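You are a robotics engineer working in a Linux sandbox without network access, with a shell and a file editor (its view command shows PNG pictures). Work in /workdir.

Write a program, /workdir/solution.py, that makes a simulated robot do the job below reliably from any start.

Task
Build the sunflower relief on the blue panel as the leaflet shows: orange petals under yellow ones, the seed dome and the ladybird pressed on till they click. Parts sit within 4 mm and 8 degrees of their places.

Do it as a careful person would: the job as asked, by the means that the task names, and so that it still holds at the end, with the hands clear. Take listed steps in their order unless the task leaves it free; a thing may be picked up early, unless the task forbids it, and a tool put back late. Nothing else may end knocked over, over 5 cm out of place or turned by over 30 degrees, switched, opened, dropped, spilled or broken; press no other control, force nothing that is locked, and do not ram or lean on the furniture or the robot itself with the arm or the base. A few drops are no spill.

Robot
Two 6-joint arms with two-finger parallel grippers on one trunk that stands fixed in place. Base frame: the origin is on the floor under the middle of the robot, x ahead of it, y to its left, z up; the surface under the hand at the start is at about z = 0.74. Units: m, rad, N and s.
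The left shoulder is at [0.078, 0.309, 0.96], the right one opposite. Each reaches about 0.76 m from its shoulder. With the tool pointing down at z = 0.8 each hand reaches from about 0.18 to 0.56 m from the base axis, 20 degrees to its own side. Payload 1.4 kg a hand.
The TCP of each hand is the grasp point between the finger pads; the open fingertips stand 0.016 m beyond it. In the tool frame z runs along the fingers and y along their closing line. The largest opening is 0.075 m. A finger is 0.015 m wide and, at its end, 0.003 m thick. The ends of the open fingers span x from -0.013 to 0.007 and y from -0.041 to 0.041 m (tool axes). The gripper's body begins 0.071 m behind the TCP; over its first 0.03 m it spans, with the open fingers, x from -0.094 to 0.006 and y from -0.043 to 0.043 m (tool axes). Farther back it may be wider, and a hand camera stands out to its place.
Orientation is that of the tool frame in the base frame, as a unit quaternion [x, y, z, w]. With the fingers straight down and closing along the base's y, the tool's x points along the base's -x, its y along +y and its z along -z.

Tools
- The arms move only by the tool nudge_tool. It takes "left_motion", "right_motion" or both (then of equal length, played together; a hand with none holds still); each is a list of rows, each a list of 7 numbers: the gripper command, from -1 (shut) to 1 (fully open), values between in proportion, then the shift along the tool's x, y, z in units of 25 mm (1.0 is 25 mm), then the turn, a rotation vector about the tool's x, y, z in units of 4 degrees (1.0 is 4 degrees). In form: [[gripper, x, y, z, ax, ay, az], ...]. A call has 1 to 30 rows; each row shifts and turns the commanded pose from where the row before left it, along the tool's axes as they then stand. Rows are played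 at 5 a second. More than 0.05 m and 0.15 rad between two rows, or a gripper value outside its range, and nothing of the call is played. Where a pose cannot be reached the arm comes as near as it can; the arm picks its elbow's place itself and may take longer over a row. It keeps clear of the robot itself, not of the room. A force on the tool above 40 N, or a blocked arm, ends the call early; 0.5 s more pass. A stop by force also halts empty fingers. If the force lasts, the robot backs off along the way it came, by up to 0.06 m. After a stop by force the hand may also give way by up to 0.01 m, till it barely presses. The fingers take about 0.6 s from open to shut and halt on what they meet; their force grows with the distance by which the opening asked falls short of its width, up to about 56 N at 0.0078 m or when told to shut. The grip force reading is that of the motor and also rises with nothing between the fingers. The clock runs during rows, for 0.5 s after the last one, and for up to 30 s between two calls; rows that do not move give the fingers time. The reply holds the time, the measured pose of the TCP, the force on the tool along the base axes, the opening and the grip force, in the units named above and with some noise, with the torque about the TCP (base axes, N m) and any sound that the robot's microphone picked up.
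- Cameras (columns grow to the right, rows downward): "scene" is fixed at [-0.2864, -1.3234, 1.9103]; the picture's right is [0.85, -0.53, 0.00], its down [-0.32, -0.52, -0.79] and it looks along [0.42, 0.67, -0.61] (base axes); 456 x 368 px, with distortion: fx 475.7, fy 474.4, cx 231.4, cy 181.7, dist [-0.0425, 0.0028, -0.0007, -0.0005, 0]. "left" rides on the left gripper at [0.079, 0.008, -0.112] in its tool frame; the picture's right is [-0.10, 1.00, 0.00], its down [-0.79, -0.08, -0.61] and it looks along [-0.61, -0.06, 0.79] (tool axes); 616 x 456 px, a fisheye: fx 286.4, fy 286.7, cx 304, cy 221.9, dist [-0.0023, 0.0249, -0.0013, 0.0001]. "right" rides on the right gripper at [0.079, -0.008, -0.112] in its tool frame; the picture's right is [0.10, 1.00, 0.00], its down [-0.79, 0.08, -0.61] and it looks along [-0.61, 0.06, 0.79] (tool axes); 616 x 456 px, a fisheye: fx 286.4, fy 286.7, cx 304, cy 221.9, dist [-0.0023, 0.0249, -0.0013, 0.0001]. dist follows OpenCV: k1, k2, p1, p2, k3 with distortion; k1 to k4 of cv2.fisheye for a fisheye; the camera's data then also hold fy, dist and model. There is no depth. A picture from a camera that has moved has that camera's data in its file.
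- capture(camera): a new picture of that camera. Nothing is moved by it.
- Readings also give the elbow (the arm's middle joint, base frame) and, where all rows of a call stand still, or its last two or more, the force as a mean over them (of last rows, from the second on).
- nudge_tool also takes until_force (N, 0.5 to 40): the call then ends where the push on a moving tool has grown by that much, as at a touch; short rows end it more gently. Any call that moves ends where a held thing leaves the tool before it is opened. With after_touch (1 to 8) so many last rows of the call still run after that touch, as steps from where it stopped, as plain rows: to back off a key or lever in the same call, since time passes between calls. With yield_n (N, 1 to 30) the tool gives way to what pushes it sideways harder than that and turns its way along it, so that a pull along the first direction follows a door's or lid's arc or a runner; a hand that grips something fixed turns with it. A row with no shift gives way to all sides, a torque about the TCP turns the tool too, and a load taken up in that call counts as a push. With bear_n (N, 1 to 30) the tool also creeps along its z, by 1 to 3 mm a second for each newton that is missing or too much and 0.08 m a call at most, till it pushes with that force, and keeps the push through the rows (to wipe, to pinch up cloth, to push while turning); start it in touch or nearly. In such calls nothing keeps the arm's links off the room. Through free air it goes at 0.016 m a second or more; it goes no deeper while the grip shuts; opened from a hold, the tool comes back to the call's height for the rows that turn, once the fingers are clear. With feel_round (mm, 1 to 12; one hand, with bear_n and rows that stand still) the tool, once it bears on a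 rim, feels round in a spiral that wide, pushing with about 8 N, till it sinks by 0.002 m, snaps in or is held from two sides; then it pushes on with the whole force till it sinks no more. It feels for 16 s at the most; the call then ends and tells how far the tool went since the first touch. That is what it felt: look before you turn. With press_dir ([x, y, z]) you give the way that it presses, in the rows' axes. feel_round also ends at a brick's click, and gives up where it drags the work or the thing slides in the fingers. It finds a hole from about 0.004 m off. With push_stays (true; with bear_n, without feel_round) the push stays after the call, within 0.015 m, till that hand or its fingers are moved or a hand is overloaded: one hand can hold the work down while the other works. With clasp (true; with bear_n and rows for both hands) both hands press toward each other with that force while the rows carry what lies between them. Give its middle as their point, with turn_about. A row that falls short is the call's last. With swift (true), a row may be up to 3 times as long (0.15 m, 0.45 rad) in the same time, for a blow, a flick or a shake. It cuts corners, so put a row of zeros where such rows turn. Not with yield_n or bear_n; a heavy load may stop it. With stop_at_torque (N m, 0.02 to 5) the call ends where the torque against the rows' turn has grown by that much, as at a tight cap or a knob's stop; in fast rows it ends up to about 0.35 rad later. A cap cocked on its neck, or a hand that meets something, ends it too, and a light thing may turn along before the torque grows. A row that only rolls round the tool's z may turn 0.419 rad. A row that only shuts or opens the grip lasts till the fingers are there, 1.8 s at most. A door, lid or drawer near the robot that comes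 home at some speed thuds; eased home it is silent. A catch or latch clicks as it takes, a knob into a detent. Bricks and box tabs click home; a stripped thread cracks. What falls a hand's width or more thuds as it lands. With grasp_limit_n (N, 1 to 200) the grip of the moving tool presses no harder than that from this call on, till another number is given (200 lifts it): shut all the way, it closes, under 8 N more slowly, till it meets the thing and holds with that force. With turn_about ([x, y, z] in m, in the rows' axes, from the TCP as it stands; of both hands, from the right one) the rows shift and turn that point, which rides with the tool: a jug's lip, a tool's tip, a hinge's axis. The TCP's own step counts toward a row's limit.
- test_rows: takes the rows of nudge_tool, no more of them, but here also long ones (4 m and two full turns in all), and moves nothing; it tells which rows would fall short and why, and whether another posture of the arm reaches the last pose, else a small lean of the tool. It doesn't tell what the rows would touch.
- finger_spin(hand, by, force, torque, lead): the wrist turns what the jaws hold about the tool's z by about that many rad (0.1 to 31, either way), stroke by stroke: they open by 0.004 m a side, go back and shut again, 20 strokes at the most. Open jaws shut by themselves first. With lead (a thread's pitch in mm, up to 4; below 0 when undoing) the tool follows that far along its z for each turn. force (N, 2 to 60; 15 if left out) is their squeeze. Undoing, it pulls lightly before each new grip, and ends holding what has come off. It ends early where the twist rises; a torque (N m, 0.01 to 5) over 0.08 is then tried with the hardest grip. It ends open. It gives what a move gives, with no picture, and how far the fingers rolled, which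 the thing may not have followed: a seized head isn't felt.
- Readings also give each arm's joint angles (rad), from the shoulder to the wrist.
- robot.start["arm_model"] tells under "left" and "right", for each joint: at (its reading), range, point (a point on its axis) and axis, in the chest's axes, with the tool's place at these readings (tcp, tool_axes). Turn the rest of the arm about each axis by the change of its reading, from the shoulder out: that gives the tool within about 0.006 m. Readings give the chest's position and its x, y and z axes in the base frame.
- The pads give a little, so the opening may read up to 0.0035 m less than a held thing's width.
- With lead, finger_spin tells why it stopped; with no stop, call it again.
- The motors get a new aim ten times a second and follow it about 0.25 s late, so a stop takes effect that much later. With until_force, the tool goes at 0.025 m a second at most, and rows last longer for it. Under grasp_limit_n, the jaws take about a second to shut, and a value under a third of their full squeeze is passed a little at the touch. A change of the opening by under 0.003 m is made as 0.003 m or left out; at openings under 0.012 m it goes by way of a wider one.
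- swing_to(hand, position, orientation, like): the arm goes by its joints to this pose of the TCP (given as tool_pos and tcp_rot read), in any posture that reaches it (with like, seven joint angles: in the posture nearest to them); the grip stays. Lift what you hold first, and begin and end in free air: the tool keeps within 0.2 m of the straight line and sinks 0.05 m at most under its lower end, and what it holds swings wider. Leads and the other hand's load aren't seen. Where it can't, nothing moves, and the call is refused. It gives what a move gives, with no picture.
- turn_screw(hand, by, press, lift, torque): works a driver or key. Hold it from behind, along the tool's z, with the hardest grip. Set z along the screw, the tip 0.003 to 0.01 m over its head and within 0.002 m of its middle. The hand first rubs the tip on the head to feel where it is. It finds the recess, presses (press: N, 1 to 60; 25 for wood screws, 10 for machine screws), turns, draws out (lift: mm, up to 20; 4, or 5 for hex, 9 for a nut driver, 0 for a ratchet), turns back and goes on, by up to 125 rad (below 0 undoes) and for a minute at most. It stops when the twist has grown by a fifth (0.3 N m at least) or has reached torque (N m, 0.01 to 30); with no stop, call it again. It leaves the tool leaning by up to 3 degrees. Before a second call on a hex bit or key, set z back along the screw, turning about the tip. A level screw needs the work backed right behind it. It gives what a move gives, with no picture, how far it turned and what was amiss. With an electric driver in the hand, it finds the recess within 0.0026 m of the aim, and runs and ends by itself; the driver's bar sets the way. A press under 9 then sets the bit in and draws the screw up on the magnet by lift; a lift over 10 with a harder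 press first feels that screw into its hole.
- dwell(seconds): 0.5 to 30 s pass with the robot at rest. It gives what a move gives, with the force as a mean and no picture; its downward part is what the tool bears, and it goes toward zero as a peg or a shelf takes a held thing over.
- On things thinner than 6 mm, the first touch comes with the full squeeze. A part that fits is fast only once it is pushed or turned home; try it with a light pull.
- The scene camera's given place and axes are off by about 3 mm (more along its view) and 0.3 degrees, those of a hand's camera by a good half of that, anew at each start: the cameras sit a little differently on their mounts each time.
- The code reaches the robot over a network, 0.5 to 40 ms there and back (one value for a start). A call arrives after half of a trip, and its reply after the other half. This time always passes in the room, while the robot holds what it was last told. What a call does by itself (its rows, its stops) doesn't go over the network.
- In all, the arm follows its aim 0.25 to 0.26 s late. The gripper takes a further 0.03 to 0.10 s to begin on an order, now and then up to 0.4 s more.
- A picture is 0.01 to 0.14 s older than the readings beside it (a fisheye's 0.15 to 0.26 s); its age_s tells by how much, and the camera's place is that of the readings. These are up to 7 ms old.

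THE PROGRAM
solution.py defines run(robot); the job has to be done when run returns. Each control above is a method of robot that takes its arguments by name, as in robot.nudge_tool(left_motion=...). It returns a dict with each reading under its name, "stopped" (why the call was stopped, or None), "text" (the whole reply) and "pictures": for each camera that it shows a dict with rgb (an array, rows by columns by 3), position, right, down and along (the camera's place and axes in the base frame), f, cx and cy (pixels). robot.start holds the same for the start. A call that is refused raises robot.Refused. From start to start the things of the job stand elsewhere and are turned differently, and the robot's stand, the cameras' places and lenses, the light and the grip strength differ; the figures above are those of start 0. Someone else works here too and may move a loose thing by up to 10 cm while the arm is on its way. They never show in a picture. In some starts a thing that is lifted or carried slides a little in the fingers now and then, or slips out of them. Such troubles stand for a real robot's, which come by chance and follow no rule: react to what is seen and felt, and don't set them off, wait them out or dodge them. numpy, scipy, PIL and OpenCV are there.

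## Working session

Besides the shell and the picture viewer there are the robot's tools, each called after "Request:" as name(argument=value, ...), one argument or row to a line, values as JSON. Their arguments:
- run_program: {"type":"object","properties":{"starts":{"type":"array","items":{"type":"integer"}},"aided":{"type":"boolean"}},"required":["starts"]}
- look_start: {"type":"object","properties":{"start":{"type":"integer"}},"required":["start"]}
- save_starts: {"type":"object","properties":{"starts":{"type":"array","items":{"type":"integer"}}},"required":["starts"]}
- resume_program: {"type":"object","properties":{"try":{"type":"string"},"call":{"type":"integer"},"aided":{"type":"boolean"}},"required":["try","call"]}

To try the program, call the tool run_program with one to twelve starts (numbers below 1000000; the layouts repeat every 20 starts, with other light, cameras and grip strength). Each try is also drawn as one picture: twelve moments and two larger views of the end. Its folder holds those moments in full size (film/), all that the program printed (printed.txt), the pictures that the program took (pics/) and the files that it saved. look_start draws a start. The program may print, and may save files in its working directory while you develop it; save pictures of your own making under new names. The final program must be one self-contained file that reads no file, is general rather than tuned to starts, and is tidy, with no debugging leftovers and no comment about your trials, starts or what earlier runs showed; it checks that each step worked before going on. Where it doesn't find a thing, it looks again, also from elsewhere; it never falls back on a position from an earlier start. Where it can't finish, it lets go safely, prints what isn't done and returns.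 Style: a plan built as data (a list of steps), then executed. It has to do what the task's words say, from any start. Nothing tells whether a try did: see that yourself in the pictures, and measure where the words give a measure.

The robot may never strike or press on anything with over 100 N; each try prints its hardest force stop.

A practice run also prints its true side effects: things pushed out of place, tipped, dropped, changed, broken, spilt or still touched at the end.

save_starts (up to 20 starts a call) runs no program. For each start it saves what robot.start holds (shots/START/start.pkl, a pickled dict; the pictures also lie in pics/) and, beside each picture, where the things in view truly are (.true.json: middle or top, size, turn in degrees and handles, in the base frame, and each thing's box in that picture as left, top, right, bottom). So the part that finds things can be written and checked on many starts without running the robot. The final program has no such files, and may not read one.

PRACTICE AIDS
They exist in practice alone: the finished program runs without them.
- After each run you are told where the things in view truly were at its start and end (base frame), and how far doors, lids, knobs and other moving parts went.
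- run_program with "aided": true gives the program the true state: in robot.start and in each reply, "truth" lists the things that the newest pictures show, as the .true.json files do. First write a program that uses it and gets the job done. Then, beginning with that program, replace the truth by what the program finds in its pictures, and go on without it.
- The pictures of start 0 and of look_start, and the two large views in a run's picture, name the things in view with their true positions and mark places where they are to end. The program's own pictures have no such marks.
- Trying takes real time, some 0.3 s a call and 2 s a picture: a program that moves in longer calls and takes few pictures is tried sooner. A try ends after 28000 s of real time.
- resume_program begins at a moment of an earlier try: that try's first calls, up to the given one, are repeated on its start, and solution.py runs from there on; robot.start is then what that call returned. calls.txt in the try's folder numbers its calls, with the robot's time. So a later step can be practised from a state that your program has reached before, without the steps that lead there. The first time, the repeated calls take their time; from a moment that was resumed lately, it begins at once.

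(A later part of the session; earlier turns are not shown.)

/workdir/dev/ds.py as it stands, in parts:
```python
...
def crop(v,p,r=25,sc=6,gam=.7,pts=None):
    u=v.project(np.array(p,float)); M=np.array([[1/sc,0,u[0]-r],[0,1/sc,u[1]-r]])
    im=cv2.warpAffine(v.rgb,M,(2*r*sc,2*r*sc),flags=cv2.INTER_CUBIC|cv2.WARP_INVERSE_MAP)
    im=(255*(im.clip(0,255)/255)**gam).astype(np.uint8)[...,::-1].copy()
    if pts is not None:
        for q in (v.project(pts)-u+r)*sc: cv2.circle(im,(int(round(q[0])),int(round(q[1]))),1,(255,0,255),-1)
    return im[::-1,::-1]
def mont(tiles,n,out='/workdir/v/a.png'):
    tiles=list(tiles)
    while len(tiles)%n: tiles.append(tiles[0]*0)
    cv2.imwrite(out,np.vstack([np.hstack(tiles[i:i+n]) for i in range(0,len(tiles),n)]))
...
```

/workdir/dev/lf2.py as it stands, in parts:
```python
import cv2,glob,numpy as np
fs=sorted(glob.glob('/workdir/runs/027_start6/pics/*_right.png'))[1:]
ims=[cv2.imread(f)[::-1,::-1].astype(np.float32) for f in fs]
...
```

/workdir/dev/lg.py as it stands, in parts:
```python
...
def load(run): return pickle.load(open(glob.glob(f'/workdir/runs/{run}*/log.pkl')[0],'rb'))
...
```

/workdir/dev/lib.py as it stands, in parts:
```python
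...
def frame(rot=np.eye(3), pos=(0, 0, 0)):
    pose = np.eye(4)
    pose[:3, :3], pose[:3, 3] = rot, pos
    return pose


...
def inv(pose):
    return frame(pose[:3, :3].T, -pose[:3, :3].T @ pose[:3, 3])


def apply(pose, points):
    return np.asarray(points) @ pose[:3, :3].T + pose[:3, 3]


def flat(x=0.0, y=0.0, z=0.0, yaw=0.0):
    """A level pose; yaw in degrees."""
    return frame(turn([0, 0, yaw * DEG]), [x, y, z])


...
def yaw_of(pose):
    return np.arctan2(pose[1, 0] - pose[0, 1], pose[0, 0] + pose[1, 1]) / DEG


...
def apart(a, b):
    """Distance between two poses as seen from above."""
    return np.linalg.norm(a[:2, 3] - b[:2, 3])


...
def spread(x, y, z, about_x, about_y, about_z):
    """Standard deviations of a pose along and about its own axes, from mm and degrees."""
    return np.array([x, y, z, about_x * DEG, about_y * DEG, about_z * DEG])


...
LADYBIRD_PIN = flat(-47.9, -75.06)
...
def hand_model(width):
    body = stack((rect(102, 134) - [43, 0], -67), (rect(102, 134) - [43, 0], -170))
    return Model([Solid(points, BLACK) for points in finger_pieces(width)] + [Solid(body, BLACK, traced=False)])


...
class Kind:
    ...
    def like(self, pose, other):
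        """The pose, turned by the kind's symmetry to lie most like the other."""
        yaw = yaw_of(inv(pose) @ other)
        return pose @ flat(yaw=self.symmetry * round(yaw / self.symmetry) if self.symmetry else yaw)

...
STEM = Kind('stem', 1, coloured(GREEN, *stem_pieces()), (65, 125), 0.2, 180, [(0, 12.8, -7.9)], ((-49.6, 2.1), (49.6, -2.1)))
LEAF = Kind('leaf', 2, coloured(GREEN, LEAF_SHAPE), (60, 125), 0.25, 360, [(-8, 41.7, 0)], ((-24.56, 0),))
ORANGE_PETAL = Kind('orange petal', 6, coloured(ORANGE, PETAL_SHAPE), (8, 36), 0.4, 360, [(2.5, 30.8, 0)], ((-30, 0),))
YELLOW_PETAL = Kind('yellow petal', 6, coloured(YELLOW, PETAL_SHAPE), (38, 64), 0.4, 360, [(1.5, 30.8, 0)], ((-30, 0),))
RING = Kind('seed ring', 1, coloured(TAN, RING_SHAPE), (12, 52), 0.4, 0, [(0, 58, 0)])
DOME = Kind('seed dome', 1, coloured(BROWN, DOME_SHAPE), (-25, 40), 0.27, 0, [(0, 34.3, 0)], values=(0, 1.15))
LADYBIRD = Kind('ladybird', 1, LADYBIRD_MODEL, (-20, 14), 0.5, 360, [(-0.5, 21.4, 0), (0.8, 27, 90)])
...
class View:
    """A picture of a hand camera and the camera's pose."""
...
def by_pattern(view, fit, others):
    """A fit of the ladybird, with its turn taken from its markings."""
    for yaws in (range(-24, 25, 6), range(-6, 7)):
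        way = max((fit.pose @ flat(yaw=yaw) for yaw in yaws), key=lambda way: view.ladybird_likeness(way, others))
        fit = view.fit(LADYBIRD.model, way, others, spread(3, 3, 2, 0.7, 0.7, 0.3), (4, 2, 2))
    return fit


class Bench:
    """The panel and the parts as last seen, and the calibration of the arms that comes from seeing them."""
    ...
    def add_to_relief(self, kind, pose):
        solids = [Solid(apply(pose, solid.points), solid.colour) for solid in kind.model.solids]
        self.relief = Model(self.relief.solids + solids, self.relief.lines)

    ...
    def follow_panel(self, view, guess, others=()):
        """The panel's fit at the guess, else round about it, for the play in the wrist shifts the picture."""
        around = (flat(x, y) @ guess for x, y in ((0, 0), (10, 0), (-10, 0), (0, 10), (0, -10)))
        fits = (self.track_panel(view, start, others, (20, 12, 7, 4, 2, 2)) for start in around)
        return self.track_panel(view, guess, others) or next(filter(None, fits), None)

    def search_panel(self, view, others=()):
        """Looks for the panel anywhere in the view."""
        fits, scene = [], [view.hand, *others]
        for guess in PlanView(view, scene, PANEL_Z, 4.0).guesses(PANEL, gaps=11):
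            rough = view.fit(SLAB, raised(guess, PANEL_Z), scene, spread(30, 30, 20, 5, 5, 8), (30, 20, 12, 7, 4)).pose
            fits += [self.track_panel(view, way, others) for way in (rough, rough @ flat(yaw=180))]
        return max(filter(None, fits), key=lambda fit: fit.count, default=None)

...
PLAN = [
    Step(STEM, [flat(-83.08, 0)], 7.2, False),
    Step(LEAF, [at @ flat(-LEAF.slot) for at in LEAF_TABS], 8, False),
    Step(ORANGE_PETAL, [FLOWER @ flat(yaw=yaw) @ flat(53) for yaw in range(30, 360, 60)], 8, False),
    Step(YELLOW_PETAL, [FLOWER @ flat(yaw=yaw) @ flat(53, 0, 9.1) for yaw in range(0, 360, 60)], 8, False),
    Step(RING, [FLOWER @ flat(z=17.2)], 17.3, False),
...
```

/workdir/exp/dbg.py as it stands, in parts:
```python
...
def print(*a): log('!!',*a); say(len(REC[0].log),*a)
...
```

Request:
run_program(
  starts=[10100,11101,12102,13103,14104,15105,16106,17107,18108,19109],
  aided=false,
)

```text
start 10100: the program ran to its end; ended at 1445 s after 819 calls; force stops 0; side effects: none; picture: runs/028_start10100/film.png
truly, at the start (base frame, m): blue relief panel middle [0.495, -0.189, 0.763], turned -93.0 degrees; orange petal middle [0.571, -0.015, 0.744], turned -85.0 degrees; orange petal middle [0.681, 0.234, 0.744], turned -175.0 degrees; orange petal middle [0.562, 0.208, 0.744], turned -59.0 degrees; orange petal middle [0.371, 0.104, 0.745], turned 8.0 degrees; orange petal middle [0.67, 0.022, 0.744], turned 17.0 degrees; orange petal middle [0.758, 0.113, 0.744], turned -81.0 degrees; yellow petal middle [0.37, 0.037, 0.745], turned 159.0 degrees; yellow petal middle [0.379, 0.194, 0.744], turned 105.0 degrees; yellow petal middle [0.467, 0.017, 0.744], turned -119.0 degrees; yellow petal middle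 [0.498, 0.102, 0.745], turned 17.0 degrees; yellow petal middle [0.651, 0.127, 0.744], turned -71.0 degrees; yellow petal middle [0.467, 0.22, 0.744], turned -159.0 degrees; green leaf middle [0.364, -0.4, 0.744], turned -18.0 degrees; green leaf middle [0.419, -0.52, 0.744], turned 102.0 degrees; flower stem middle [0.54, -0.346, 0.744], turned -86.0 degrees
truly, at the end (base frame, m): blue relief panel middle [0.496, -0.189, 0.763], turned -93.0 degrees; orange petal middle [0.548, -0.138, 0.756], turned 88.0 degrees; orange petal middle [0.498, -0.215, 0.756], turned -153.0 degrees; orange petal middle [0.501, -0.163, 0.756], turned 147.0 degrees; orange petal middle [0.543, -0.244, 0.756], turned -93.0 degrees; orange petal middle [0.59, -0.221, 0.756], turned -34.0 degrees; orange petal middle [0.593, -0.167, 0.756], turned 27.0 degrees; yellow petal middle [0.493, -0.188, 0.766], turned 177.0 degrees; yellow petal middle [0.521, -0.144, 0.766], turned 118.0 degrees; yellow petal middle [0.516, -0.235, 0.766], turned -125.0 degrees; yellow petal middle [0.569, -0.239, 0.766], turned -64.0 degrees; yellow petal middle [0.598, -0.194, 0.766], turned -3.0 degrees; yellow petal middle [0.574, -0.147, 0.766], turned 57.0 degrees; green leaf middle [0.378, -0.133, 0.756], turned 77.0 degrees; green leaf middle [0.388, -0.233, 0.756], turned -78.0 degrees; flower stem middle [0.412, -0.184, 0.756], turned -93.0 degrees
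The sunflower is built.

start 11101: the program ran to its end; ended at 1039 s after 667 calls; force stops 0; side effects: none; picture: runs/028_start11101/film.png
truly, at the start (base frame, m): blue relief panel middle [0.412, -0.184, 0.763], turned -89.0 degrees; orange petal middle [0.33, -0.026, 0.745], turned -22.0 degrees; orange petal middle [0.437, 0.047, 0.745], turned -173.0 degrees; orange petal middle [0.456, 0.162, 0.744], turned -179.0 degrees; orange petal middle [0.295, 0.117, 0.744], turned 13.0 degrees; orange petal middle [0.657, 0.08, 0.744], turned -13.0 degrees; orange petal middle [0.579, 0.001, 0.745], turned -21.0 degrees; yellow petal middle [0.273, 0.049, 0.745], turned 169.0 degrees; yellow petal middle [0.321, 0.187, 0.744], turned 167.0 degrees; yellow petal middle [0.478, -0.011, 0.744], turned -180.0 degrees; yellow petal middle [0.395, 0.099, 0.745], turned -1.0 degrees; yellow petal middle [0.491, 0.225, 0.744], turned 23.0 degrees; yellow petal middle [0.599, 0.253, 0.744], turned 22.0 degrees; green leaf middle [0.314, -0.429, 0.744], turned 1.0 degrees; green leaf middle [0.546, -0.356, 0.744], turned -125.0 degrees; flower stem middle [0.343, -0.332, 0.744], turned 85.0 degrees
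truly, at the end (base frame, m): blue relief panel middle [0.411, -0.184, 0.763], turned -89.0 degrees; orange petal middle [0.507, -0.209, 0.756], turned -29.0 degrees; orange petal middle [0.416, -0.211, 0.756], turned -148.0 degrees; orange petal middle [0.415, -0.158, 0.756], turned 152.0 degrees; orange petal middle [0.459, -0.131, 0.756], turned 93.0 degrees; orange petal middle [0.507, -0.156, 0.756], turned 31.0 degrees; orange petal middle [0.461, -0.236, 0.756], turned -92.0 degrees; yellow petal middle [0.408, -0.184, 0.766], turned -180.0 degrees; yellow petal middle [0.487, -0.137, 0.766], turned 61.0 degrees; yellow petal middle [0.435, -0.23, 0.766], turned -119.0 degrees; yellow petal middle [0.514, -0.182, 0.766], turned 1.0 degrees; yellow petal middle [0.488, -0.229, 0.766], turned -59.0 degrees; yellow petal middle [0.433, -0.138, 0.766], turned 123.0 degrees; green leaf middle [0.291, -0.136, 0.756], turned 80.0 degrees; green leaf middle [0.306, -0.235, 0.756], turned -76.0 degrees; flower stem middle [0.328, -0.185, 0.756], turned 91.0 degrees
The sunflower is built.

start 12102: the program ran to its end; ended at 1201 s after 719 calls; force stops 0; side effects: none; picture: runs/028_start12102/film.png
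truly, at the start (base frame, m): blue relief panel middle [0.466, -0.124, 0.763], turned -91.0 degrees; orange petal middle [0.326, 0.024, 0.745], turned 6.0 degrees; orange petal middle [0.478, 0.165, 0.744], turned -88.0 degrees; orange petal middle [0.539, 0.171, 0.744], turned 92.0 degrees; orange petal middle [0.718, 0.151, 0.744], turned 135.0 degrees; orange petal middle [0.596, 0.09, 0.745], turned -169.0 degrees; orange petal middle [0.345, 0.296, 0.744], turned -20.0 degrees; yellow petal middle [0.32, 0.083, 0.744], turned 177.0 degrees; yellow petal middle [0.321, 0.212, 0.745], turned -166.0 degrees; yellow petal middle [0.426, 0.064, 0.745], turned -10.0 degrees; yellow petal middle [0.369, 0.147, 0.744], turned 4.0 degrees; yellow petal middle [0.528, 0.034, 0.745], turned 0.0 degrees; yellow petal middle [0.535, 0.277, 0.744], turned 24.0 degrees; green leaf middle [0.368, -0.32, 0.744], turned -14.0 degrees; green leaf middle [0.311, -0.406, 0.744], turned 178.0 degrees; flower stem middle [0.582, -0.418, 0.744], turned 93.0 degrees
truly, at the end (base frame, m): blue relief panel middle [0.466, -0.124, 0.763], turned -91.0 degrees; orange petal middle [0.516, -0.177, 0.756], turned -90.0 degrees; orange petal middle [0.47, -0.15, 0.756], turned -151.0 degrees; orange petal middle [0.47, -0.097, 0.756], turned 150.0 degrees; orange petal middle [0.562, -0.151, 0.756], turned -30.0 degrees; orange petal middle [0.516, -0.072, 0.756], turned 91.0 degrees; orange petal middle [0.562, -0.098, 0.756], turned 30.0 degrees; yellow petal middle [0.463, -0.124, 0.766], turned 180.0 degrees; yellow petal middle [0.49, -0.17, 0.766], turned -120.0 degrees; yellow petal middle [0.49, -0.079, 0.766], turned 120.0 degrees; yellow petal middle [0.541, -0.171, 0.766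], turned -63.0 degrees; yellow petal middle [0.569, -0.125, 0.766], turned 0.0 degrees; yellow petal middle [0.543, -0.079, 0.766], turned 60.0 degrees; green leaf middle [0.348, -0.073, 0.756], turned 76.0 degrees; green leaf middle [0.36, -0.172, 0.756], turned -78.0 degrees; flower stem middle [0.383, -0.123, 0.756], turned 89.0 degrees
The sunflower is built.

start 13103: the program ran to its end; ended at 1196 s after 712 calls; force stops 0; side effects: none; picture: runs/028_start13103/film.png
truly, at the start (base frame, m): blue relief panel middle [0.411, -0.087, 0.763], turned -91.0 degrees; orange petal middle [0.337, 0.066, 0.744], turned -8.0 degrees; orange petal middle [0.314, 0.281, 0.744], turned -79.0 degrees; orange petal middle [0.407, 0.314, 0.745], turned 167.0 degrees; orange petal middle [0.283, 0.209, 0.745], turned 2.0 degrees; orange petal middle [0.602, 0.347, 0.744], turned 147.0 degrees; orange petal middle [0.509, 0.167, 0.744], turned 149.0 degrees; yellow petal middle [0.276, 0.142, 0.745], turned -160.0 degrees; yellow petal middle [0.272, 0.357, 0.744], turned -1.0 degrees; yellow petal middle [0.378, 0.144, 0.744], turned -22.0 degrees; yellow petal middle [0.395, 0.234, 0.745], turned -8.0 degrees; yellow petal middle [0.483, 0.076, 0.744], turned -3.0 degrees; yellow petal middle [0.562, 0.257, 0.745], turned 164.0 degrees; green leaf middle [0.294, -0.353, 0.744], turned 56.0 degrees; green leaf middle [0.523, -0.261, 0.744], turned -150.0 degrees; flower stem middle [0.346, -0.234, 0.744], turned 98.0 degrees
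truly, at the end (base frame, m): blue relief panel middle [0.411, -0.088, 0.763], turned -91.0 degrees; orange petal middle [0.506, -0.117, 0.756], turned -34.0 degrees; orange petal middle [0.508, -0.063, 0.756], turned 29.0 degrees; orange petal middle [0.461, -0.036, 0.756], turned 91.0 degrees; orange petal middle [0.46, -0.141, 0.756], turned -92.0 degrees; orange petal middle [0.415, -0.114, 0.756], turned -152.0 degrees; orange petal middle [0.416, -0.061, 0.756], turned 149.0 degrees; yellow petal middle [0.408, -0.088, 0.766], turned 179.0 degrees; yellow petal middle [0.488, -0.043, 0.766], turned 59.0 degrees; yellow petal middle [0.486, -0.135, 0.766], turned -64.0 degrees; yellow petal middle [0.434, -0.134, 0.766], turned -120.0 degrees; yellow petal middle [0.514, -0.09, 0.766], turned -1.0 degrees; yellow petal middle [0.435, -0.042, 0.766], turned 119.0 degrees; green leaf middle [0.292, -0.036, 0.756], turned 79.0 degrees; green leaf middle [0.305, -0.135, 0.756], turned -77.0 degrees; flower stem middle [0.328, -0.086, 0.756], turned 89.0 degrees
the orange petal is not where it was seen; looking again
The sunflower is built.

start 14104: the program ran to its end; ended at 1412 s after 810 calls; force stops 0; side effects: none; picture: runs/028_start14104/film.png
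truly, at the start (base frame, m): blue relief panel middle [0.505, -0.275, 0.763], turned -90.0 degrees; orange petal middle [0.735, -0.05, 0.744], turned -121.0 degrees; orange petal middle [0.477, 0.107, 0.744], turned -101.0 degrees; orange petal middle [0.371, 0.021, 0.744], turned -98.0 degrees; orange petal middle [0.356, -0.122, 0.744], turned -172.0 degrees; orange petal middle [0.611, -0.06, 0.745], turned -180.0 degrees; orange petal middle [0.586, 0.114, 0.744], turned 57.0 degrees; yellow petal middle [0.475, -0.073, 0.745], turned -178.0 degrees; yellow petal middle [0.364, 0.133, 0.744], turned -2.0 degrees; yellow petal middle [0.471, -0.125, 0.745], turned -5.0 degrees; yellow petal middle [0.619, 0.021, 0.744], turned 177.0 degrees; yellow petal middle [0.57, -0.127, 0.745], turned 6.0 degrees; yellow petal middle [0.744, 0.132, 0.744], turned 125.0 degrees; green leaf middle [0.381, -0.509, 0.744], turned 27.0 degrees; green leaf middle [0.429, -0.591, 0.744], turned 163.0 degrees; flower stem middle [0.478, -0.425, 0.744], turned -85.0 degrees
truly, at the end (base frame, m): blue relief panel middle [0.503, -0.275, 0.763], turned -90.0 degrees; orange petal middle [0.599, -0.248, 0.756], turned 30.0 degrees; orange petal middle [0.553, -0.328, 0.756], turned -90.0 degrees; orange petal middle [0.507, -0.249, 0.756], turned 150.0 degrees; orange petal middle [0.507, -0.301, 0.756], turned -151.0 degrees; orange petal middle [0.552, -0.222, 0.756], turned 91.0 degrees; orange petal middle [0.599, -0.301, 0.756], turned -30.0 degrees; yellow petal middle [0.5, -0.275, 0.766], turned -180.0 degrees; yellow petal middle [0.579, -0.229, 0.766], turned 61.0 degrees; yellow petal middle [0.526, -0.32, 0.766], turned -122.0 degrees; yellow petal middle [0.525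, -0.23, 0.766], turned 123.0 degrees; yellow petal middle [0.579, -0.321, 0.766], turned -61.0 degrees; yellow petal middle [0.606, -0.275, 0.766], turned 0.0 degrees; green leaf middle [0.398, -0.324, 0.756], turned -75.0 degrees; green leaf middle [0.383, -0.226, 0.756], turned 80.0 degrees; flower stem middle [0.42, -0.275, 0.756], turned -90.0 degrees
the panel is not seen; looking again
the yellow petal can not be seated in this hold; looking again
The sunflower is built.

start 15105: the program ran to its end; ended at 1098 s after 687 calls; force stops 0; side effects: none; picture: runs/028_start15105/film.png
truly, at the start (base frame, m): blue relief panel middle [0.389, -0.234, 0.763], turned -91.0 degrees; orange petal middle [0.252, -0.041, 0.744], turned -112.0 degrees; orange petal middle [0.558, 0.19, 0.744], turned 151.0 degrees; orange petal middle [0.251, 0.2, 0.744], turned 159.0 degrees; orange petal middle [0.259, 0.045, 0.745], turned -2.0 degrees; orange petal middle [0.457, -0.006, 0.745], turned 177.0 degrees; orange petal middle [0.408, 0.104, 0.744], turned -173.0 degrees; yellow petal middle [0.357, 0.043, 0.744], turned 5.0 degrees; yellow petal middle [0.239, 0.117, 0.744], turned 13.0 degrees; yellow petal middle [0.353, -0.056, 0.744], turned 110.0 degrees; yellow petal middle [0.43, 0.175, 0.744], turned 167.0 degrees; yellow petal middle [0.442, -0.088, 0.744], turned 1.0 degrees; yellow petal middle [0.569, 0.061, 0.744], turned -61.0 degrees; green leaf middle [0.276, -0.464, 0.744], turned -14.0 degrees; green leaf middle [0.304, -0.534, 0.744], turned 178.0 degrees; flower stem middle [0.266, -0.382, 0.744], turned -96.0 degrees
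truly, at the end (base frame, m): blue relief panel middle [0.389, -0.234, 0.763], turned -91.0 degrees; orange petal middle [0.392, -0.261, 0.756], turned -151.0 degrees; orange petal middle [0.484, -0.263, 0.756], turned -31.0 degrees; orange petal middle [0.485, -0.209, 0.756], turned 29.0 degrees; orange petal middle [0.441, -0.183, 0.756], turned 87.0 degrees; orange petal middle [0.437, -0.288, 0.756], turned -92.0 degrees; orange petal middle [0.393, -0.208, 0.756], turned 149.0 degrees; yellow petal middle [0.464, -0.282, 0.766], turned -62.0 degrees; yellow petal middle [0.411, -0.281, 0.766], turned -121.0 degrees; yellow petal middle [0.412, -0.19, 0.766], turned 122.0 degrees; yellow petal middle [0.386, -0.235, 0.766], turned 179.0 degrees; yellow petal middle [0.466, -0.19, 0.766], turned 59.0 degrees; yellow petal middle [0.492, -0.236, 0.766], turned -1.0 degrees; green leaf middle [0.27, -0.182, 0.756], turned 79.0 degrees; green leaf middle [0.281, -0.281, 0.756], turned -79.0 degrees; flower stem middle [0.305, -0.233, 0.756], turned -91.0 degrees
The sunflower is built.

start 16106: the program ran to its end; ended at 1073 s after 692 calls; force stops 0; side effects: none; picture: runs/028_start16106/film.png
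truly, at the start (base frame, m): blue relief panel middle [0.362, -0.175, 0.763], turned -88.0 degrees; orange petal middle [0.235, -0.012, 0.745], turned 2.0 degrees; orange petal middle [0.372, 0.038, 0.745], turned -173.0 degrees; orange petal middle [0.329, 0.21, 0.744], turned 89.0 degrees; orange petal middle [0.241, 0.136, 0.744], turned 152.0 degrees; orange petal middle [0.546, 0.124, 0.744], turned 92.0 degrees; orange petal middle [0.467, 0.121, 0.745], turned -3.0 degrees; yellow petal middle [0.257, 0.056, 0.745], turned -179.0 degrees; yellow petal middle [0.234, 0.257, 0.744], turned -2.0 degrees; yellow petal middle [0.373, -0.016, 0.745], turned 2.0 degrees; yellow petal middle [0.364, 0.114, 0.744], turned -141.0 degrees; yellow petal middle [0.494, 0.002, 0.744], turned -26.0 degrees; yellow petal middle [0.414, 0.206, 0.744], turned -155.0 degrees; green leaf middle [0.224, -0.409, 0.744], turned 55.0 degrees; green leaf middle [0.605, -0.413, 0.744], turned -80.0 degrees; flower stem middle [0.252, -0.329, 0.744], turned -88.0 degrees
truly, at the end (base frame, m): blue relief panel middle [0.362, -0.176, 0.763], turned -88.0 degrees; orange petal middle [0.41, -0.121, 0.756], turned 93.0 degrees; orange petal middle [0.366, -0.149, 0.756], turned 152.0 degrees; orange petal middle [0.458, -0.146, 0.756], turned 32.0 degrees; orange petal middle [0.368, -0.203, 0.756], turned -146.0 degrees; orange petal middle [0.459, -0.199, 0.756], turned -28.0 degrees; orange petal middle [0.413, -0.227, 0.756], turned -90.0 degrees; yellow petal middle [0.36, -0.176, 0.766], turned -178.0 degrees; yellow petal middle [0.44, -0.219, 0.766], turned -58.0 degrees; yellow petal middle [0.465, -0.172, 0.766], turned 2.0 degrees; yellow petal middle [0.388, -0.221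, 0.766], turned -118.0 degrees; yellow petal middle [0.437, -0.127, 0.766], turned 62.0 degrees; yellow petal middle [0.384, -0.129, 0.766], turned 122.0 degrees; green leaf middle [0.241, -0.129, 0.756], turned 82.0 degrees; green leaf middle [0.259, -0.228, 0.756], turned -74.0 degrees; flower stem middle [0.279, -0.178, 0.756], turned -88.0 degrees
The sunflower is built.

start 17107: the program ran to its end; ended at 1147 s after 724 calls; force stops 0; side effects: none; picture: runs/028_start17107/film.png
truly, at the start (base frame, m): blue relief panel middle [0.405, -0.125, 0.763], turned -90.0 degrees; orange petal middle [0.263, 0.033, 0.745], turned -2.0 degrees; orange petal middle [0.429, 0.101, 0.744], turned -163.0 degrees; orange petal middle [0.372, 0.327, 0.744], turned 96.0 degrees; orange petal middle [0.273, 0.171, 0.744], turned -41.0 degrees; orange petal middle [0.666, 0.139, 0.744], turned 167.0 degrees; orange petal middle [0.521, 0.276, 0.744], turned 100.0 degrees; yellow petal middle [0.322, 0.083, 0.745], turned 176.0 degrees; yellow petal middle [0.258, 0.272, 0.744], turned 59.0 degrees; yellow petal middle [0.416, 0.028, 0.745], turned -9.0 degrees; yellow petal middle [0.5, 0.18, 0.744], turned 20.0 degrees; yellow petal middle [0.53, 0.1, 0.744], turned 173.0 degrees; yellow petal middle [0.625, 0.249, 0.744], turned -115.0 degrees; green leaf middle [0.266, -0.376, 0.744], turned -5.0 degrees; green leaf middle [0.572, -0.394, 0.744], turned 101.0 degrees; flower stem middle [0.296, -0.291, 0.744], turned -87.0 degrees
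truly, at the end (base frame, m): blue relief panel middle [0.405, -0.125, 0.763], turned -90.0 degrees; orange petal middle [0.501, -0.152, 0.756], turned -30.0 degrees; orange petal middle [0.409, -0.099, 0.756], turned 151.0 degrees; orange petal middle [0.409, -0.152, 0.756], turned -149.0 degrees; orange petal middle [0.455, -0.073, 0.756], turned 90.0 degrees; orange petal middle [0.454, -0.178, 0.756], turned -92.0 degrees; orange petal middle [0.501, -0.099, 0.756], turned 30.0 degrees; yellow petal middle [0.402, -0.126, 0.766], turned -179.0 degrees; yellow petal middle [0.48, -0.172, 0.766], turned -62.0 degrees; yellow petal middle [0.508, -0.125, 0.766], turned 0.0 degrees; yellow petal middle [0.428, -0.171, 0.766], turned -120.0 degrees; yellow petal middle [0.428, -0.08, 0.766], turned 120.0 degrees; yellow petal middle [0.481, -0.08, 0.766], turned 60.0 degrees; green leaf middle [0.286, -0.076, 0.756], turned 80.0 degrees; green leaf middle [0.299, -0.174, 0.756], turned -76.0 degrees; flower stem middle [0.322, -0.126, 0.756], turned -90.0 degrees
The sunflower is built.

start 18108: the program ran to its end; ended at 1089 s after 699 calls; force stops 0; side effects: none; picture: runs/028_start18108/film.png
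truly, at the start (base frame, m): blue relief panel middle [0.364, -0.119, 0.763], turned -91.0 degrees; orange petal middle [0.222, 0.032, 0.745], turned 2.0 degrees; orange petal middle [0.594, 0.108, 0.744], turned 168.0 degrees; orange petal middle [0.256, 0.275, 0.744], turned -21.0 degrees; orange petal middle [0.233, 0.205, 0.745], turned 11.0 degrees; orange petal middle [0.464, 0.111, 0.744], turned -3.0 degrees; orange petal middle [0.627, 0.186, 0.744], turned -161.0 degrees; yellow petal middle [0.215, 0.13, 0.745], turned 170.0 degrees; yellow petal middle [0.313, 0.136, 0.744], turned -82.0 degrees; yellow petal middle [0.349, 0.025, 0.745], turned -1.0 degrees; yellow petal middle [0.423, 0.285, 0.744], turned -157.0 degrees; yellow petal middle [0.525, 0.027, 0.745], turned 3.0 degrees; yellow petal middle [0.501, 0.202, 0.745], turned -163.0 degrees; green leaf middle [0.498, -0.372, 0.744], turned 92.0 degrees; green leaf middle [0.334, -0.449, 0.744], turned -18.0 degrees; flower stem middle [0.265, -0.314, 0.744], turned 153.0 degrees
truly, at the end (base frame, m): blue relief panel middle [0.364, -0.119, 0.763], turned -91.0 degrees; orange petal middle [0.416, -0.067, 0.756], turned 86.0 degrees; orange petal middle [0.368, -0.093, 0.756], turned 149.0 degrees; orange petal middle [0.459, -0.148, 0.756], turned -33.0 degrees; orange petal middle [0.412, -0.173, 0.756], turned -92.0 degrees; orange petal middle [0.367, -0.145, 0.756], turned -153.0 degrees; orange petal middle [0.46, -0.094, 0.756], turned 29.0 degrees; yellow petal middle [0.361, -0.12, 0.766], turned -180.0 degrees; yellow petal middle [0.386, -0.165, 0.766], turned -121.0 degrees; yellow petal middle [0.467, -0.121, 0.766], turned -1.0 degrees; yellow petal middle [0.439, -0.166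, 0.766], turned -61.0 degrees; yellow petal middle [0.441, -0.074, 0.766], turned 60.0 degrees; yellow petal middle [0.388, -0.074, 0.766], turned 119.0 degrees; green leaf middle [0.257, -0.167, 0.756], turned -77.0 degrees; green leaf middle [0.245, -0.067, 0.756], turned 79.0 degrees; flower stem middle [0.28, -0.118, 0.756], turned 89.0 degrees
The sunflower is built.

start 19109: the program ran to its end; ended at 1127 s after 686 calls; force stops 0; side effects: none; picture: runs/028_start19109/film.png
truly, at the start (base frame, m): blue relief panel middle [0.433, -0.131, 0.763], turned -89.0 degrees; orange petal middle [0.27, 0.024, 0.745], turned -15.0 degrees; orange petal middle [0.278, 0.169, 0.744], turned 167.0 degrees; orange petal middle [0.417, 0.284, 0.744], turned -26.0 degrees; orange petal middle [0.379, 0.214, 0.744], turned -169.0 degrees; orange petal middle [0.538, 0.081, 0.745], turned -176.0 degrees; orange petal middle [0.684, 0.16, 0.744], turned 88.0 degrees; yellow petal middle [0.272, 0.087, 0.744], turned 4.0 degrees; yellow petal middle [0.277, 0.273, 0.744], turned -132.0 degrees; yellow petal middle [0.409, 0.067, 0.745], turned -30.0 degrees; yellow petal middle [0.48, 0.149, 0.744], turned 177.0 degrees; yellow petal middle [0.514, 0.026, 0.745], turned 10.0 degrees; yellow petal middle [0.54, 0.219, 0.744], turned 155.0 degrees; green leaf middle [0.316, -0.34, 0.744], turned -177.0 degrees; green leaf middle [0.444, -0.423, 0.744], turned -62.0 degrees; flower stem middle [0.288, -0.278, 0.744], turned -88.0 degrees
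truly, at the end (base frame, m): blue relief panel middle [0.38, -0.136, 0.763], turned -89.0 degrees; orange petal middle [0.477, -0.16, 0.756], turned -28.0 degrees; orange petal middle [0.433, -0.188, 0.756], turned -86.0 degrees; orange petal middle [0.385, -0.163, 0.756], turned -149.0 degrees; orange petal middle [0.428, -0.082, 0.756], turned 93.0 degrees; orange petal middle [0.384, -0.11, 0.756], turned 152.0 degrees; orange petal middle [0.475, -0.108, 0.756], turned 32.0 degrees; yellow petal middle [0.458, -0.181, 0.766], turned -59.0 degrees; yellow petal middle [0.456, -0.089, 0.766], turned 62.0 degrees; yellow petal middle [0.377, -0.137, 0.766], turned -178.0 degrees; yellow petal middle [0.405, -0.182, 0.766], turned -119.0 degrees; yellow petal middle [0.484, -0.134, 0.766], turned 1.0 degrees; yellow petal middle [0.403, -0.09, 0.766], turned 121.0 degrees; green leaf middle [0.276, -0.188, 0.756], turned -75.0 degrees; green leaf middle [0.259, -0.09, 0.756], turned 82.0 degrees; flower stem middle [0.297, -0.139, 0.756], turned -88.0 degrees
The sunflower is built.
```

```bash
cd /workdir/dev && cat > tr.py <<'E'
# offsets from pasted end truth: "start: panel; 6 orange; 6 yellow; 2 leaves; stem", each x y yaw (mm, deg)
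from lib import *
import sys
for line in sys.stdin:
    if not line.strip(): continue
    name,rest=line.split(':'); V=[list(map(float,p.split())) for p in rest.split(';')]
    P=flat(V[0][0],V[0][1],0,V[0][2]+90); kinds=[ORANGE_PETAL]*6+[YELLOW_PETAL]*6+[LEAF]*2+[STEM]; used=set(); D=[]; Y=[]
    assert len(V)==16
    for k,(x,y,a) in zip(kinds,V[1:]):
        pose=inv(P)@flat(x,y,0,a+90*(k is STEM)); seats=[s for s in PLAN if s.kind is k][0].seats
        j=min(range(len(seats)),key=lambda j:apart(seats[j],pose)); used.add((k.name,j))
        o=inv(seats[j])@k.like(pose,seats[j]); D.append(np.hypot(*o[:2,3])); Y.append(abs(yaw_of(o)))
    print(name,'seats filled',len(used),'worst %.1f mm %.1f deg'%(max(D),max(Y)))
E
python tr.py <<'E'
10100: 496 -189 -93; 548 -138 88; 498 -215 -153; 501 -163 147; 543 -244 -93; 590 -221 -34; 593 -167 27; 493 -188 177; 521 -144 118; 516 -235 -125; 569 -239 -64; 598 -194 -3; 574 -147 57; 378 -133 77; 388 -233 -78; 412 -184 -93
11101: 411 -184 -89; 507 -209 -29; 416 -211 -148; 415 -158 152; 459 -131 93; 507 -156 31; 461 -236 -92; 408 -184 -180; 487 -137 61; 435 -230 -119; 514 -182 1; 488 -229 -59; 433 -138 123; 291 -136 80; 306 -235 -76; 328 -185 91
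12102: 466 -124 -91; 516 -177 -90; 470 -150 -151; 470 -97 150; 562 -151 -30; 516 -72 91; 562 -98 30; 463 -124 180; 490 -170 -120; 490 -79 120; 541 -171 -63; 569 -125 0; 543 -79 60; 348 -73 76; 360 -172 -78; 383 -123 89
13103: 411 -88 -91; 506 -117 -34; 508 -63 29; 461 -36 91; 460 -141 -92; 415 -114 -152; 416 -61 149; 408 -88 179; 488 -43 59; 486 -135 -64; 434 -134 -120; 514 -90 -1; 435 -42 119; 292 -36 79; 305 -135 -77; 328 -86 89
14104: 503 -275 -90; 599 -248 30; 553 -328 -90; 507 -249 150; 507 -301 -151; 552 -222 91; 599 -301 -30; 500 -275 -180; 579 -229 61; 526 -320 -122; 525 -230 123; 579 -321 -61; 606 -275 0; 398 -324 -75; 383 -226 80; 420 -275 -90
15105: 389 -234 -91; 392 -261 -151; 484 -263 -31; 485 -209 29; 441 -183 87; 437 -288 -92; 393 -208 149; 464 -282 -62; 411 -281 -121; 412 -190 122; 386 -235 179; 466 -190 59; 492 -236 -1; 270 -182 79; 281 -281 -79; 305 -233 -91
16106: 362 -176 -88; 410 -121 93; 366 -149 152; 458 -146 32; 368 -203 -146; 459 -199 -28; 413 -227 -90; 360 -176 -178; 440 -219 -58; 465 -172 2; 388 -221 -118; 437 -127 62; 384 -129 122; 241 -129 82; 259 -228 -74; 279 -178 -88
17107: 405 -125 -90; 501 -152 -30; 409 -99 151; 409 -152 -149; 455 -73 90; 454 -178 -92; 501 -99 30; 402 -126 -179; 480 -172 -62; 508 -125 0; 428 -171 -120; 428 -80 120; 481 -80 60; 286 -76 80; 299 -174 -76; 322 -126 -90
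18108: 364 -119 -91; 416 -67 86; 368 -93 149; 459 -148 -33; 412 -173 -92; 367 -145 -153; 460 -94 29; 361 -120 -180; 386 -165 -121; 467 -121 -1; 439 -166 -61; 441 -74 60; 388 -74 119; 257 -167 -77; 245 -67 79; 280 -118 89
19109: 380 -136 -89; 477 -160 -28; 433 -188 -86; 385 -163 -149; 428 -82 93; 384 -110 152; 475 -108 32; 458 -181 -59; 456 -89 62; 377 -137 -178; 405 -182 -119; 484 -134 1; 403 -90 121; 276 -188 -75; 259 -90 82; 297 -139 -88
E
cd /workdir; for d in runs/028_*; do echo $d $(ls $d/pics/*.png | sort -V | tail -1) $(grep -ci -E 'click|snap' $d/calls.txt); done; tail -4 runs/028_start10100/calls.txt; python -c "
import cv2; print(cv2.imread('/workdir/runs/028_start10100/film/'+sorted(__import__('os').listdir('/workdir/runs/028_start10100/film'))[-1]).shape)"
```

```text
10100 seats filled 15 worst 1.7 mm 2.0 deg
11101 seats filled 15 worst 1.5 mm 3.0 deg
12102 seats filled 15 worst 1.3 mm 3.1 deg
13103 seats filled 15 worst 1.1 mm 3.0 deg
14104 seats filled 15 worst 1.9 mm 3.0 deg
15105 seats filled 15 worst 2.1 mm 3.0 deg
16106 seats filled 15 worst 1.4 mm 2.0 deg
17107 seats filled 15 worst 2.0 mm 2.0 deg
18108 seats filled 15 worst 1.3 mm 3.0 deg
19109 seats filled 15 worst 1.9 mm 3.0 deg
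runs/028_start10100 runs/028_start10100/pics/870_right.png 0
runs/028_start11101 runs/028_start11101/pics/714_right.png 0
runs/028_start12102 runs/028_start12102/pics/766_right.png 0
runs/028_start13103 runs/028_start13103/pics/761_right.png 0
runs/028_start14104 runs/028_start14104/pics/859_right.png 0
runs/028_start15105 runs/028_start15105/pics/734_right.png 0
runs/028_start16106 runs/028_start16106/pics/738_right.png 0
runs/028_start17107 runs/028_start17107/pics/772_right.png 0
runs/028_start18108 runs/028_start18108/pics/746_right.png 0
runs/028_start19109 runs/028_start19109/pics/732_right.png 0
816 1438.7 s nudge_tool
817 1439.7 s nudge_tool
818 1441.2 s nudge_tool
819 1444.8 s nudge_tool
(400, 640, 3)
```

```bash
cd /workdir && cat > dev/ends.py <<'E'
import cv2,glob,sys,re,numpy as np
# last hand picture (ladybird on its pin) and the end view of each try
T=[]
for d in sorted(sum((glob.glob(f'/workdir/runs/{a}*') for a in sys.argv[1:]),[])):
    f=sorted(glob.glob(d+'/film/*.png'))[-1]; im=cv2.imread(f)
    hsv=cv2.cvtColor(im,cv2.COLOR_BGR2HSV); m=((hsv[...,0]>90)&(hsv[...,0]<115)&(hsv[...,1]>60)&(hsv[...,2]>90)).astype(np.uint8)
    m=cv2.morphologyEx(m,cv2.MORPH_CLOSE,np.ones((9,9))); n,l,st,c=cv2.connectedComponentsWithStats(m); i=1+st[1:,4].argmax()
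    x,y=st[i,0]+st[i,2]//2,st[i,1]+st[i,3]//2
    t=cv2.copyMakeBorder(im,100,100,100,100,0)[y+100-60:y+100+60,x+100-90:x+100+90]
    t=np.clip(cv2.resize(t,(360,240),interpolation=cv2.INTER_CUBIC)*1.2,0,255).astype(np.uint8); cv2.putText(t,d.split('start')[1],(4,18),0,.6,(0,255,255),2); T.append(t)
while len(T)%4: T.append(T[0]*0)
cv2.imwrite('/workdir/v/a.png',np.vstack([np.hstack(T[i:i+4]) for i in range(0,len(T),4)]))
E
python dev/ends.py 028
```

```text
(no output)
```

View /workdir/v/a.png

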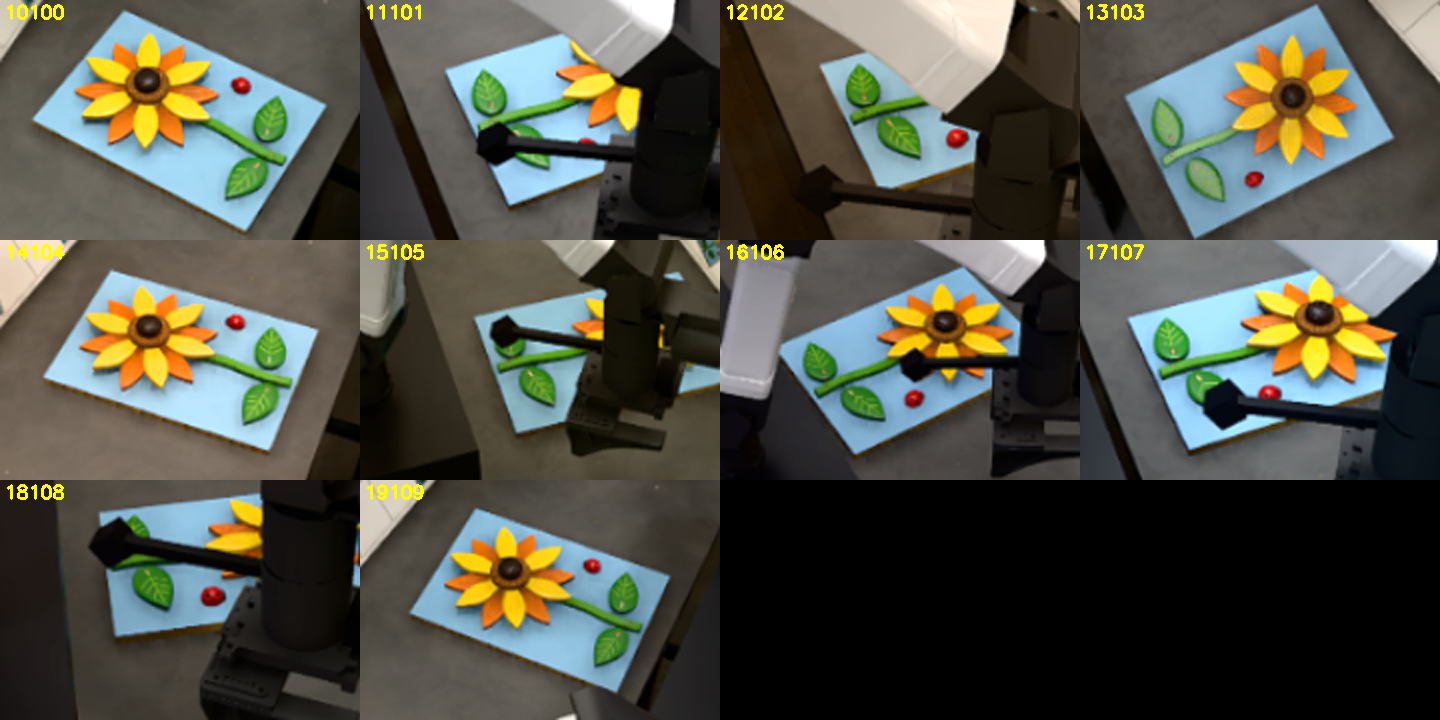

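```bash
cd /workdir/dev && export OMP_NUM_THREADS=1 OPENBLAS_NUM_THREADS=1 && cat > ends2.py <<'E'
# ring, dome and ladybird as the last hand pictures of a try have them
from ds import *
import glob,json,re
def pic(f):
    j=json.load(open(f[:-3]+'json')); j['rgb']=cv2.imread(f)[...,::-1]; return View(j)
LENS=frame(Rotation.from_matrix(np.array([[.1,1,0],[-.79,.08,-.61],[-.61,.06,.79]]).T).as_matrix(),[79,-8,-112])
tiles=[]
for d in sorted(sum((glob.glob(f'/workdir/runs/{a}*') for a in sys.argv[1:]),[])):
    fs=sorted(glob.glob(d+'/pics/*_right.png'),key=lambda f:int(f.split('/')[-1].split('_')[0]))
    B=Bench([])
    for s in PLAN[:4]:
        for seat in s.seats: B.add_to_relief(s.kind,seat)
    res={}; P=None
    for f in fs[::-1][:22]:
        v=pic(f); v.hand=(hand_model(60),v.cam@inv(LENS)); 
        fit=(P is not None and B.follow_panel(v,P)) or B.search_panel(v)
        if not fit: continue
        P=fit.pose; o=[v.hand,(B.relief,P)]
        if 'ladybird' not in res:
            g=v.fit(LADYBIRD.model,P@LADYBIRD_PIN,o,spread(2,2,3,3,3,4),(7,4,2,2))
            if g.count>10:
                g=by_pattern(v,g,o); off=inv(P@LADYBIRD_PIN)@g.pose; res['ladybird']=(round(np.hypot(*off[:2,3]),1),round(yaw_of(off),1)); t1=crop(v,apply(P@LADYBIRD_PIN,[0,0,7]),30,3)
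        if 'dome' not in res:
            goal=P@PLAN[4].seats[0]; dg=P@PLAN[5].seats[0]
            g=v.fit(RING.model,goal,o+[(DOME.model,dg)],spread(2,2,2,2,2,4),(7,4,2,2))
            h=v.fit(DOME.model,dg,o+[(RING.model,goal)],spread(2,2,2,2,2,4),(7,4,2,2))
            if g.count>25 and g.support>.5:
                res['ring']=round(np.hypot(*(inv(goal)@g.pose)[:2,3]),1); res['dome']=(round(np.hypot(*(inv(dg)@h.pose)[:2,3]),1),h.count); t2=crop(v,dg[:3,3],90,1)
        if len(res)==3: break
    print(d[14:],res); t=np.vstack([t1,t2]).copy(); cv2.putText(t,d.split('start')[1],(4,16),0,.5,(0,0,0),2); tiles.append(t)
mont(tiles,6 if len(tiles)>10 else 5)
E
python ends2.py 028 | sed 's/np.float64//g'
```

```text
028_start10100 {'ladybird': ((0.9), (0.2)), 'ring': (0.3), 'dome': ((0.1), 18)}
028_start11101 {'ladybird': ((1.2), (0.5)), 'ring': (0.7), 'dome': ((0.0), 0)}
028_start12102 {'ladybird': ((0.7), (-0.9)), 'ring': (0.3), 'dome': ((0.0), 0)}
028_start13103 {'ladybird': ((0.4), (0.3)), 'ring': (0.2), 'dome': ((0.0), 0)}
028_start14104 {'ladybird': ((0.6), (0.2)), 'ring': (0.8), 'dome': ((0.0), 0)}
028_start15105 {'ladybird': ((1.2), (0.6)), 'ring': (0.6), 'dome': ((0.0), 0)}
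028_start16106 {'ladybird': ((1.0), (-1.2)), 'ring': (0.3), 'dome': ((0.0), 0)}
028_start17107 {'ring': (0.4), 'dome': ((0.0), 0)}
028_start18108 {'ladybird': ((1.0), (0.9)), 'ring': (0.4), 'dome': ((0.0), 0)}
028_start19109 {'ladybird': ((1.4), (-1.0)), 'ring': (0.4), 'dome': ((0.0), 0)}
```

View /workdir/v/a.png

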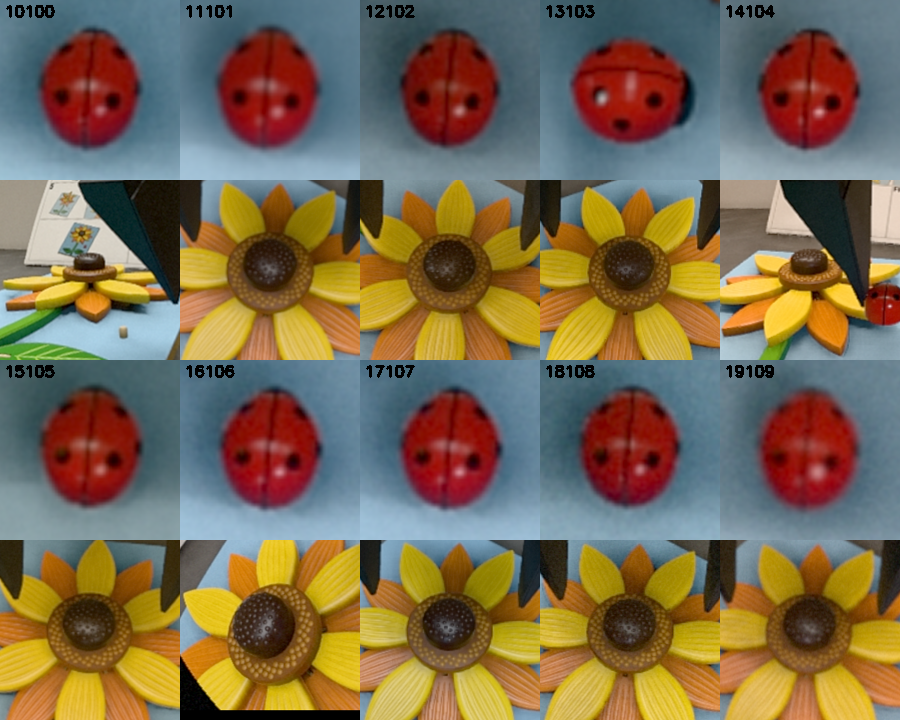

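```bash
cd /workdir && ls runs/028_start17107/pics/*.png | sort -V | tail -4; python - <<'E'
import cv2,glob,numpy as np
fs=sorted(glob.glob('/workdir/runs/028_start17107/pics/*.png'),key=lambda f:int(f.split('/')[-1].split('_')[0]))
cv2.imwrite('/workdir/v/a.png',np.hstack([cv2.imread(f)[::-1,::-1] for f in fs[-2:]]))
E
grep -n swing runs/028_start14104/calls.txt; grep -n swing runs/028_start13103/calls.txt; head -5 runs/028_start14104/calls.txt
```

```text
runs/028_start17107/pics/760_right.png
runs/028_start17107/pics/763_right.png
runs/028_start17107/pics/770_right.png
runs/028_start17107/pics/772_right.png
166:166 259.3 s swing_to
214:214 345.9 s swing_to
260:260 432.0 s swing_to
382:382 694.2 s swing_to
440:440 774.9 s swing_to
671:671 1209.3 s swing_to
140:140 215.7 s swing_to
216:216 333.0 s swing_to
263:263 426.8 s swing_to
1 3.8 s nudge_tool
2 3.8 s capture
3 6.5 s nudge_tool
4 6.5 s capture
5 9.1 s nudge_tool
```

View /workdir/v/a.png

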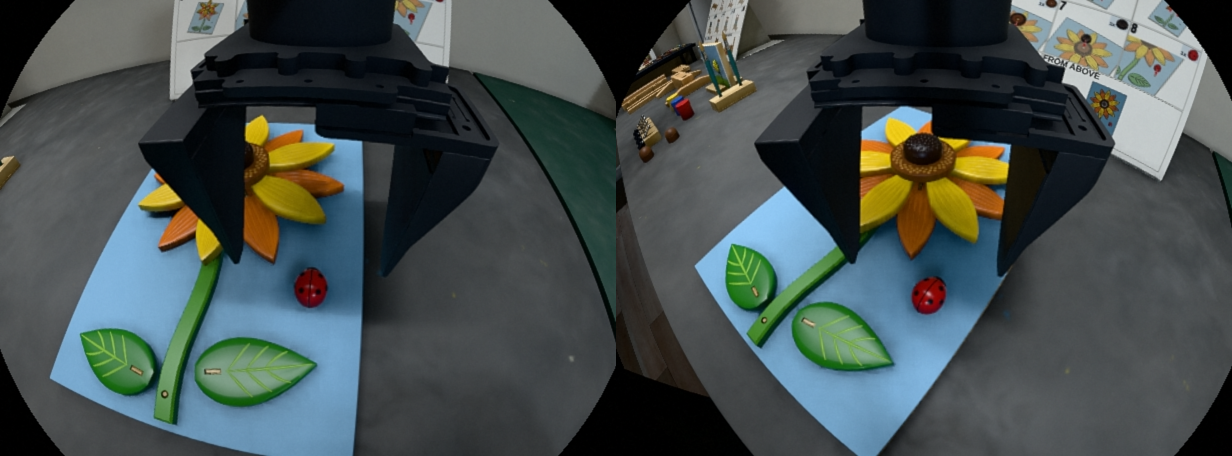

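```bash
cd /workdir && cat > dev/pc.py <<'E'
# pc.py RUN_startN call…: pictures at or just before these call numbers, from the pics folder
import cv2,glob,sys,numpy as np
d='/workdir/runs/'+sys.argv[1]
fs=[f for f in sorted(glob.glob(d+'/pics/*.png'),key=lambda f:int(f.split('/')[-1].split('_')[0])) if '/000_' not in f]
caps=[int(l.split()[0]) for l in open(d+'/calls.txt') if 'capture' in l]
assert len(caps)==len(fs),(len(caps),len(fs))
T=[]
for c in map(int,sys.argv[2:]):
    i=max(j for j,k in enumerate(caps) if k<=c); im=cv2.resize(cv2.imread(fs[i])[::-1,::-1],None,fx=.66,fy=.66,interpolation=cv2.INTER_AREA); cv2.putText(im,f'{caps[i]} {fs[i].split("/")[-1]}',(4,18),0,.6,(0,255,255),2); T.append(im)
while len(T)%3: T.append(T[0]*0)
cv2.imwrite('/workdir/v/a.png',np.vstack([np.hstack(T[i:i+3]) for i in range(0,len(T),3)]))
E
python dev/pc.py 028_start14104 166 214 260 382 440 671; for c in 166 214 260 382 440 671; do sed -n "$((c-3)),$((c+2))p" runs/028_start14104/calls.txt | tr '\n' '|'; echo; done
```

```text
163 241.5 s nudge_tool|164 241.5 s capture|165 258.6 s nudge_tool|166 259.3 s swing_to|167 259.3 s capture|168 260.6 s nudge_tool|
211 342.8 s nudge_tool|212 342.9 s capture|213 345.2 s nudge_tool|214 345.9 s swing_to|215 345.9 s capture|216 347.2 s nudge_tool|
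257 414.1 s nudge_tool|258 414.1 s capture|259 431.2 s nudge_tool|260 432.0 s swing_to|261 432.0 s capture|262 433.3 s nudge_tool|
379 690.3 s nudge_tool|380 690.3 s capture|381 693.5 s nudge_tool|382 694.2 s swing_to|383 698.6 s nudge_tool|384 698.6 s capture|
437 770.0 s nudge_tool|438 770.0 s capture|439 774.2 s nudge_tool|440 774.9 s swing_to|441 775.0 s capture|442 776.5 s nudge_tool|
668 1206.5 s nudge_tool|669 1206.5 s capture|670 1208.5 s nudge_tool|671 1209.3 s swing_to|672 1214.0 s nudge_tool|673 1214.0 s capture|
```

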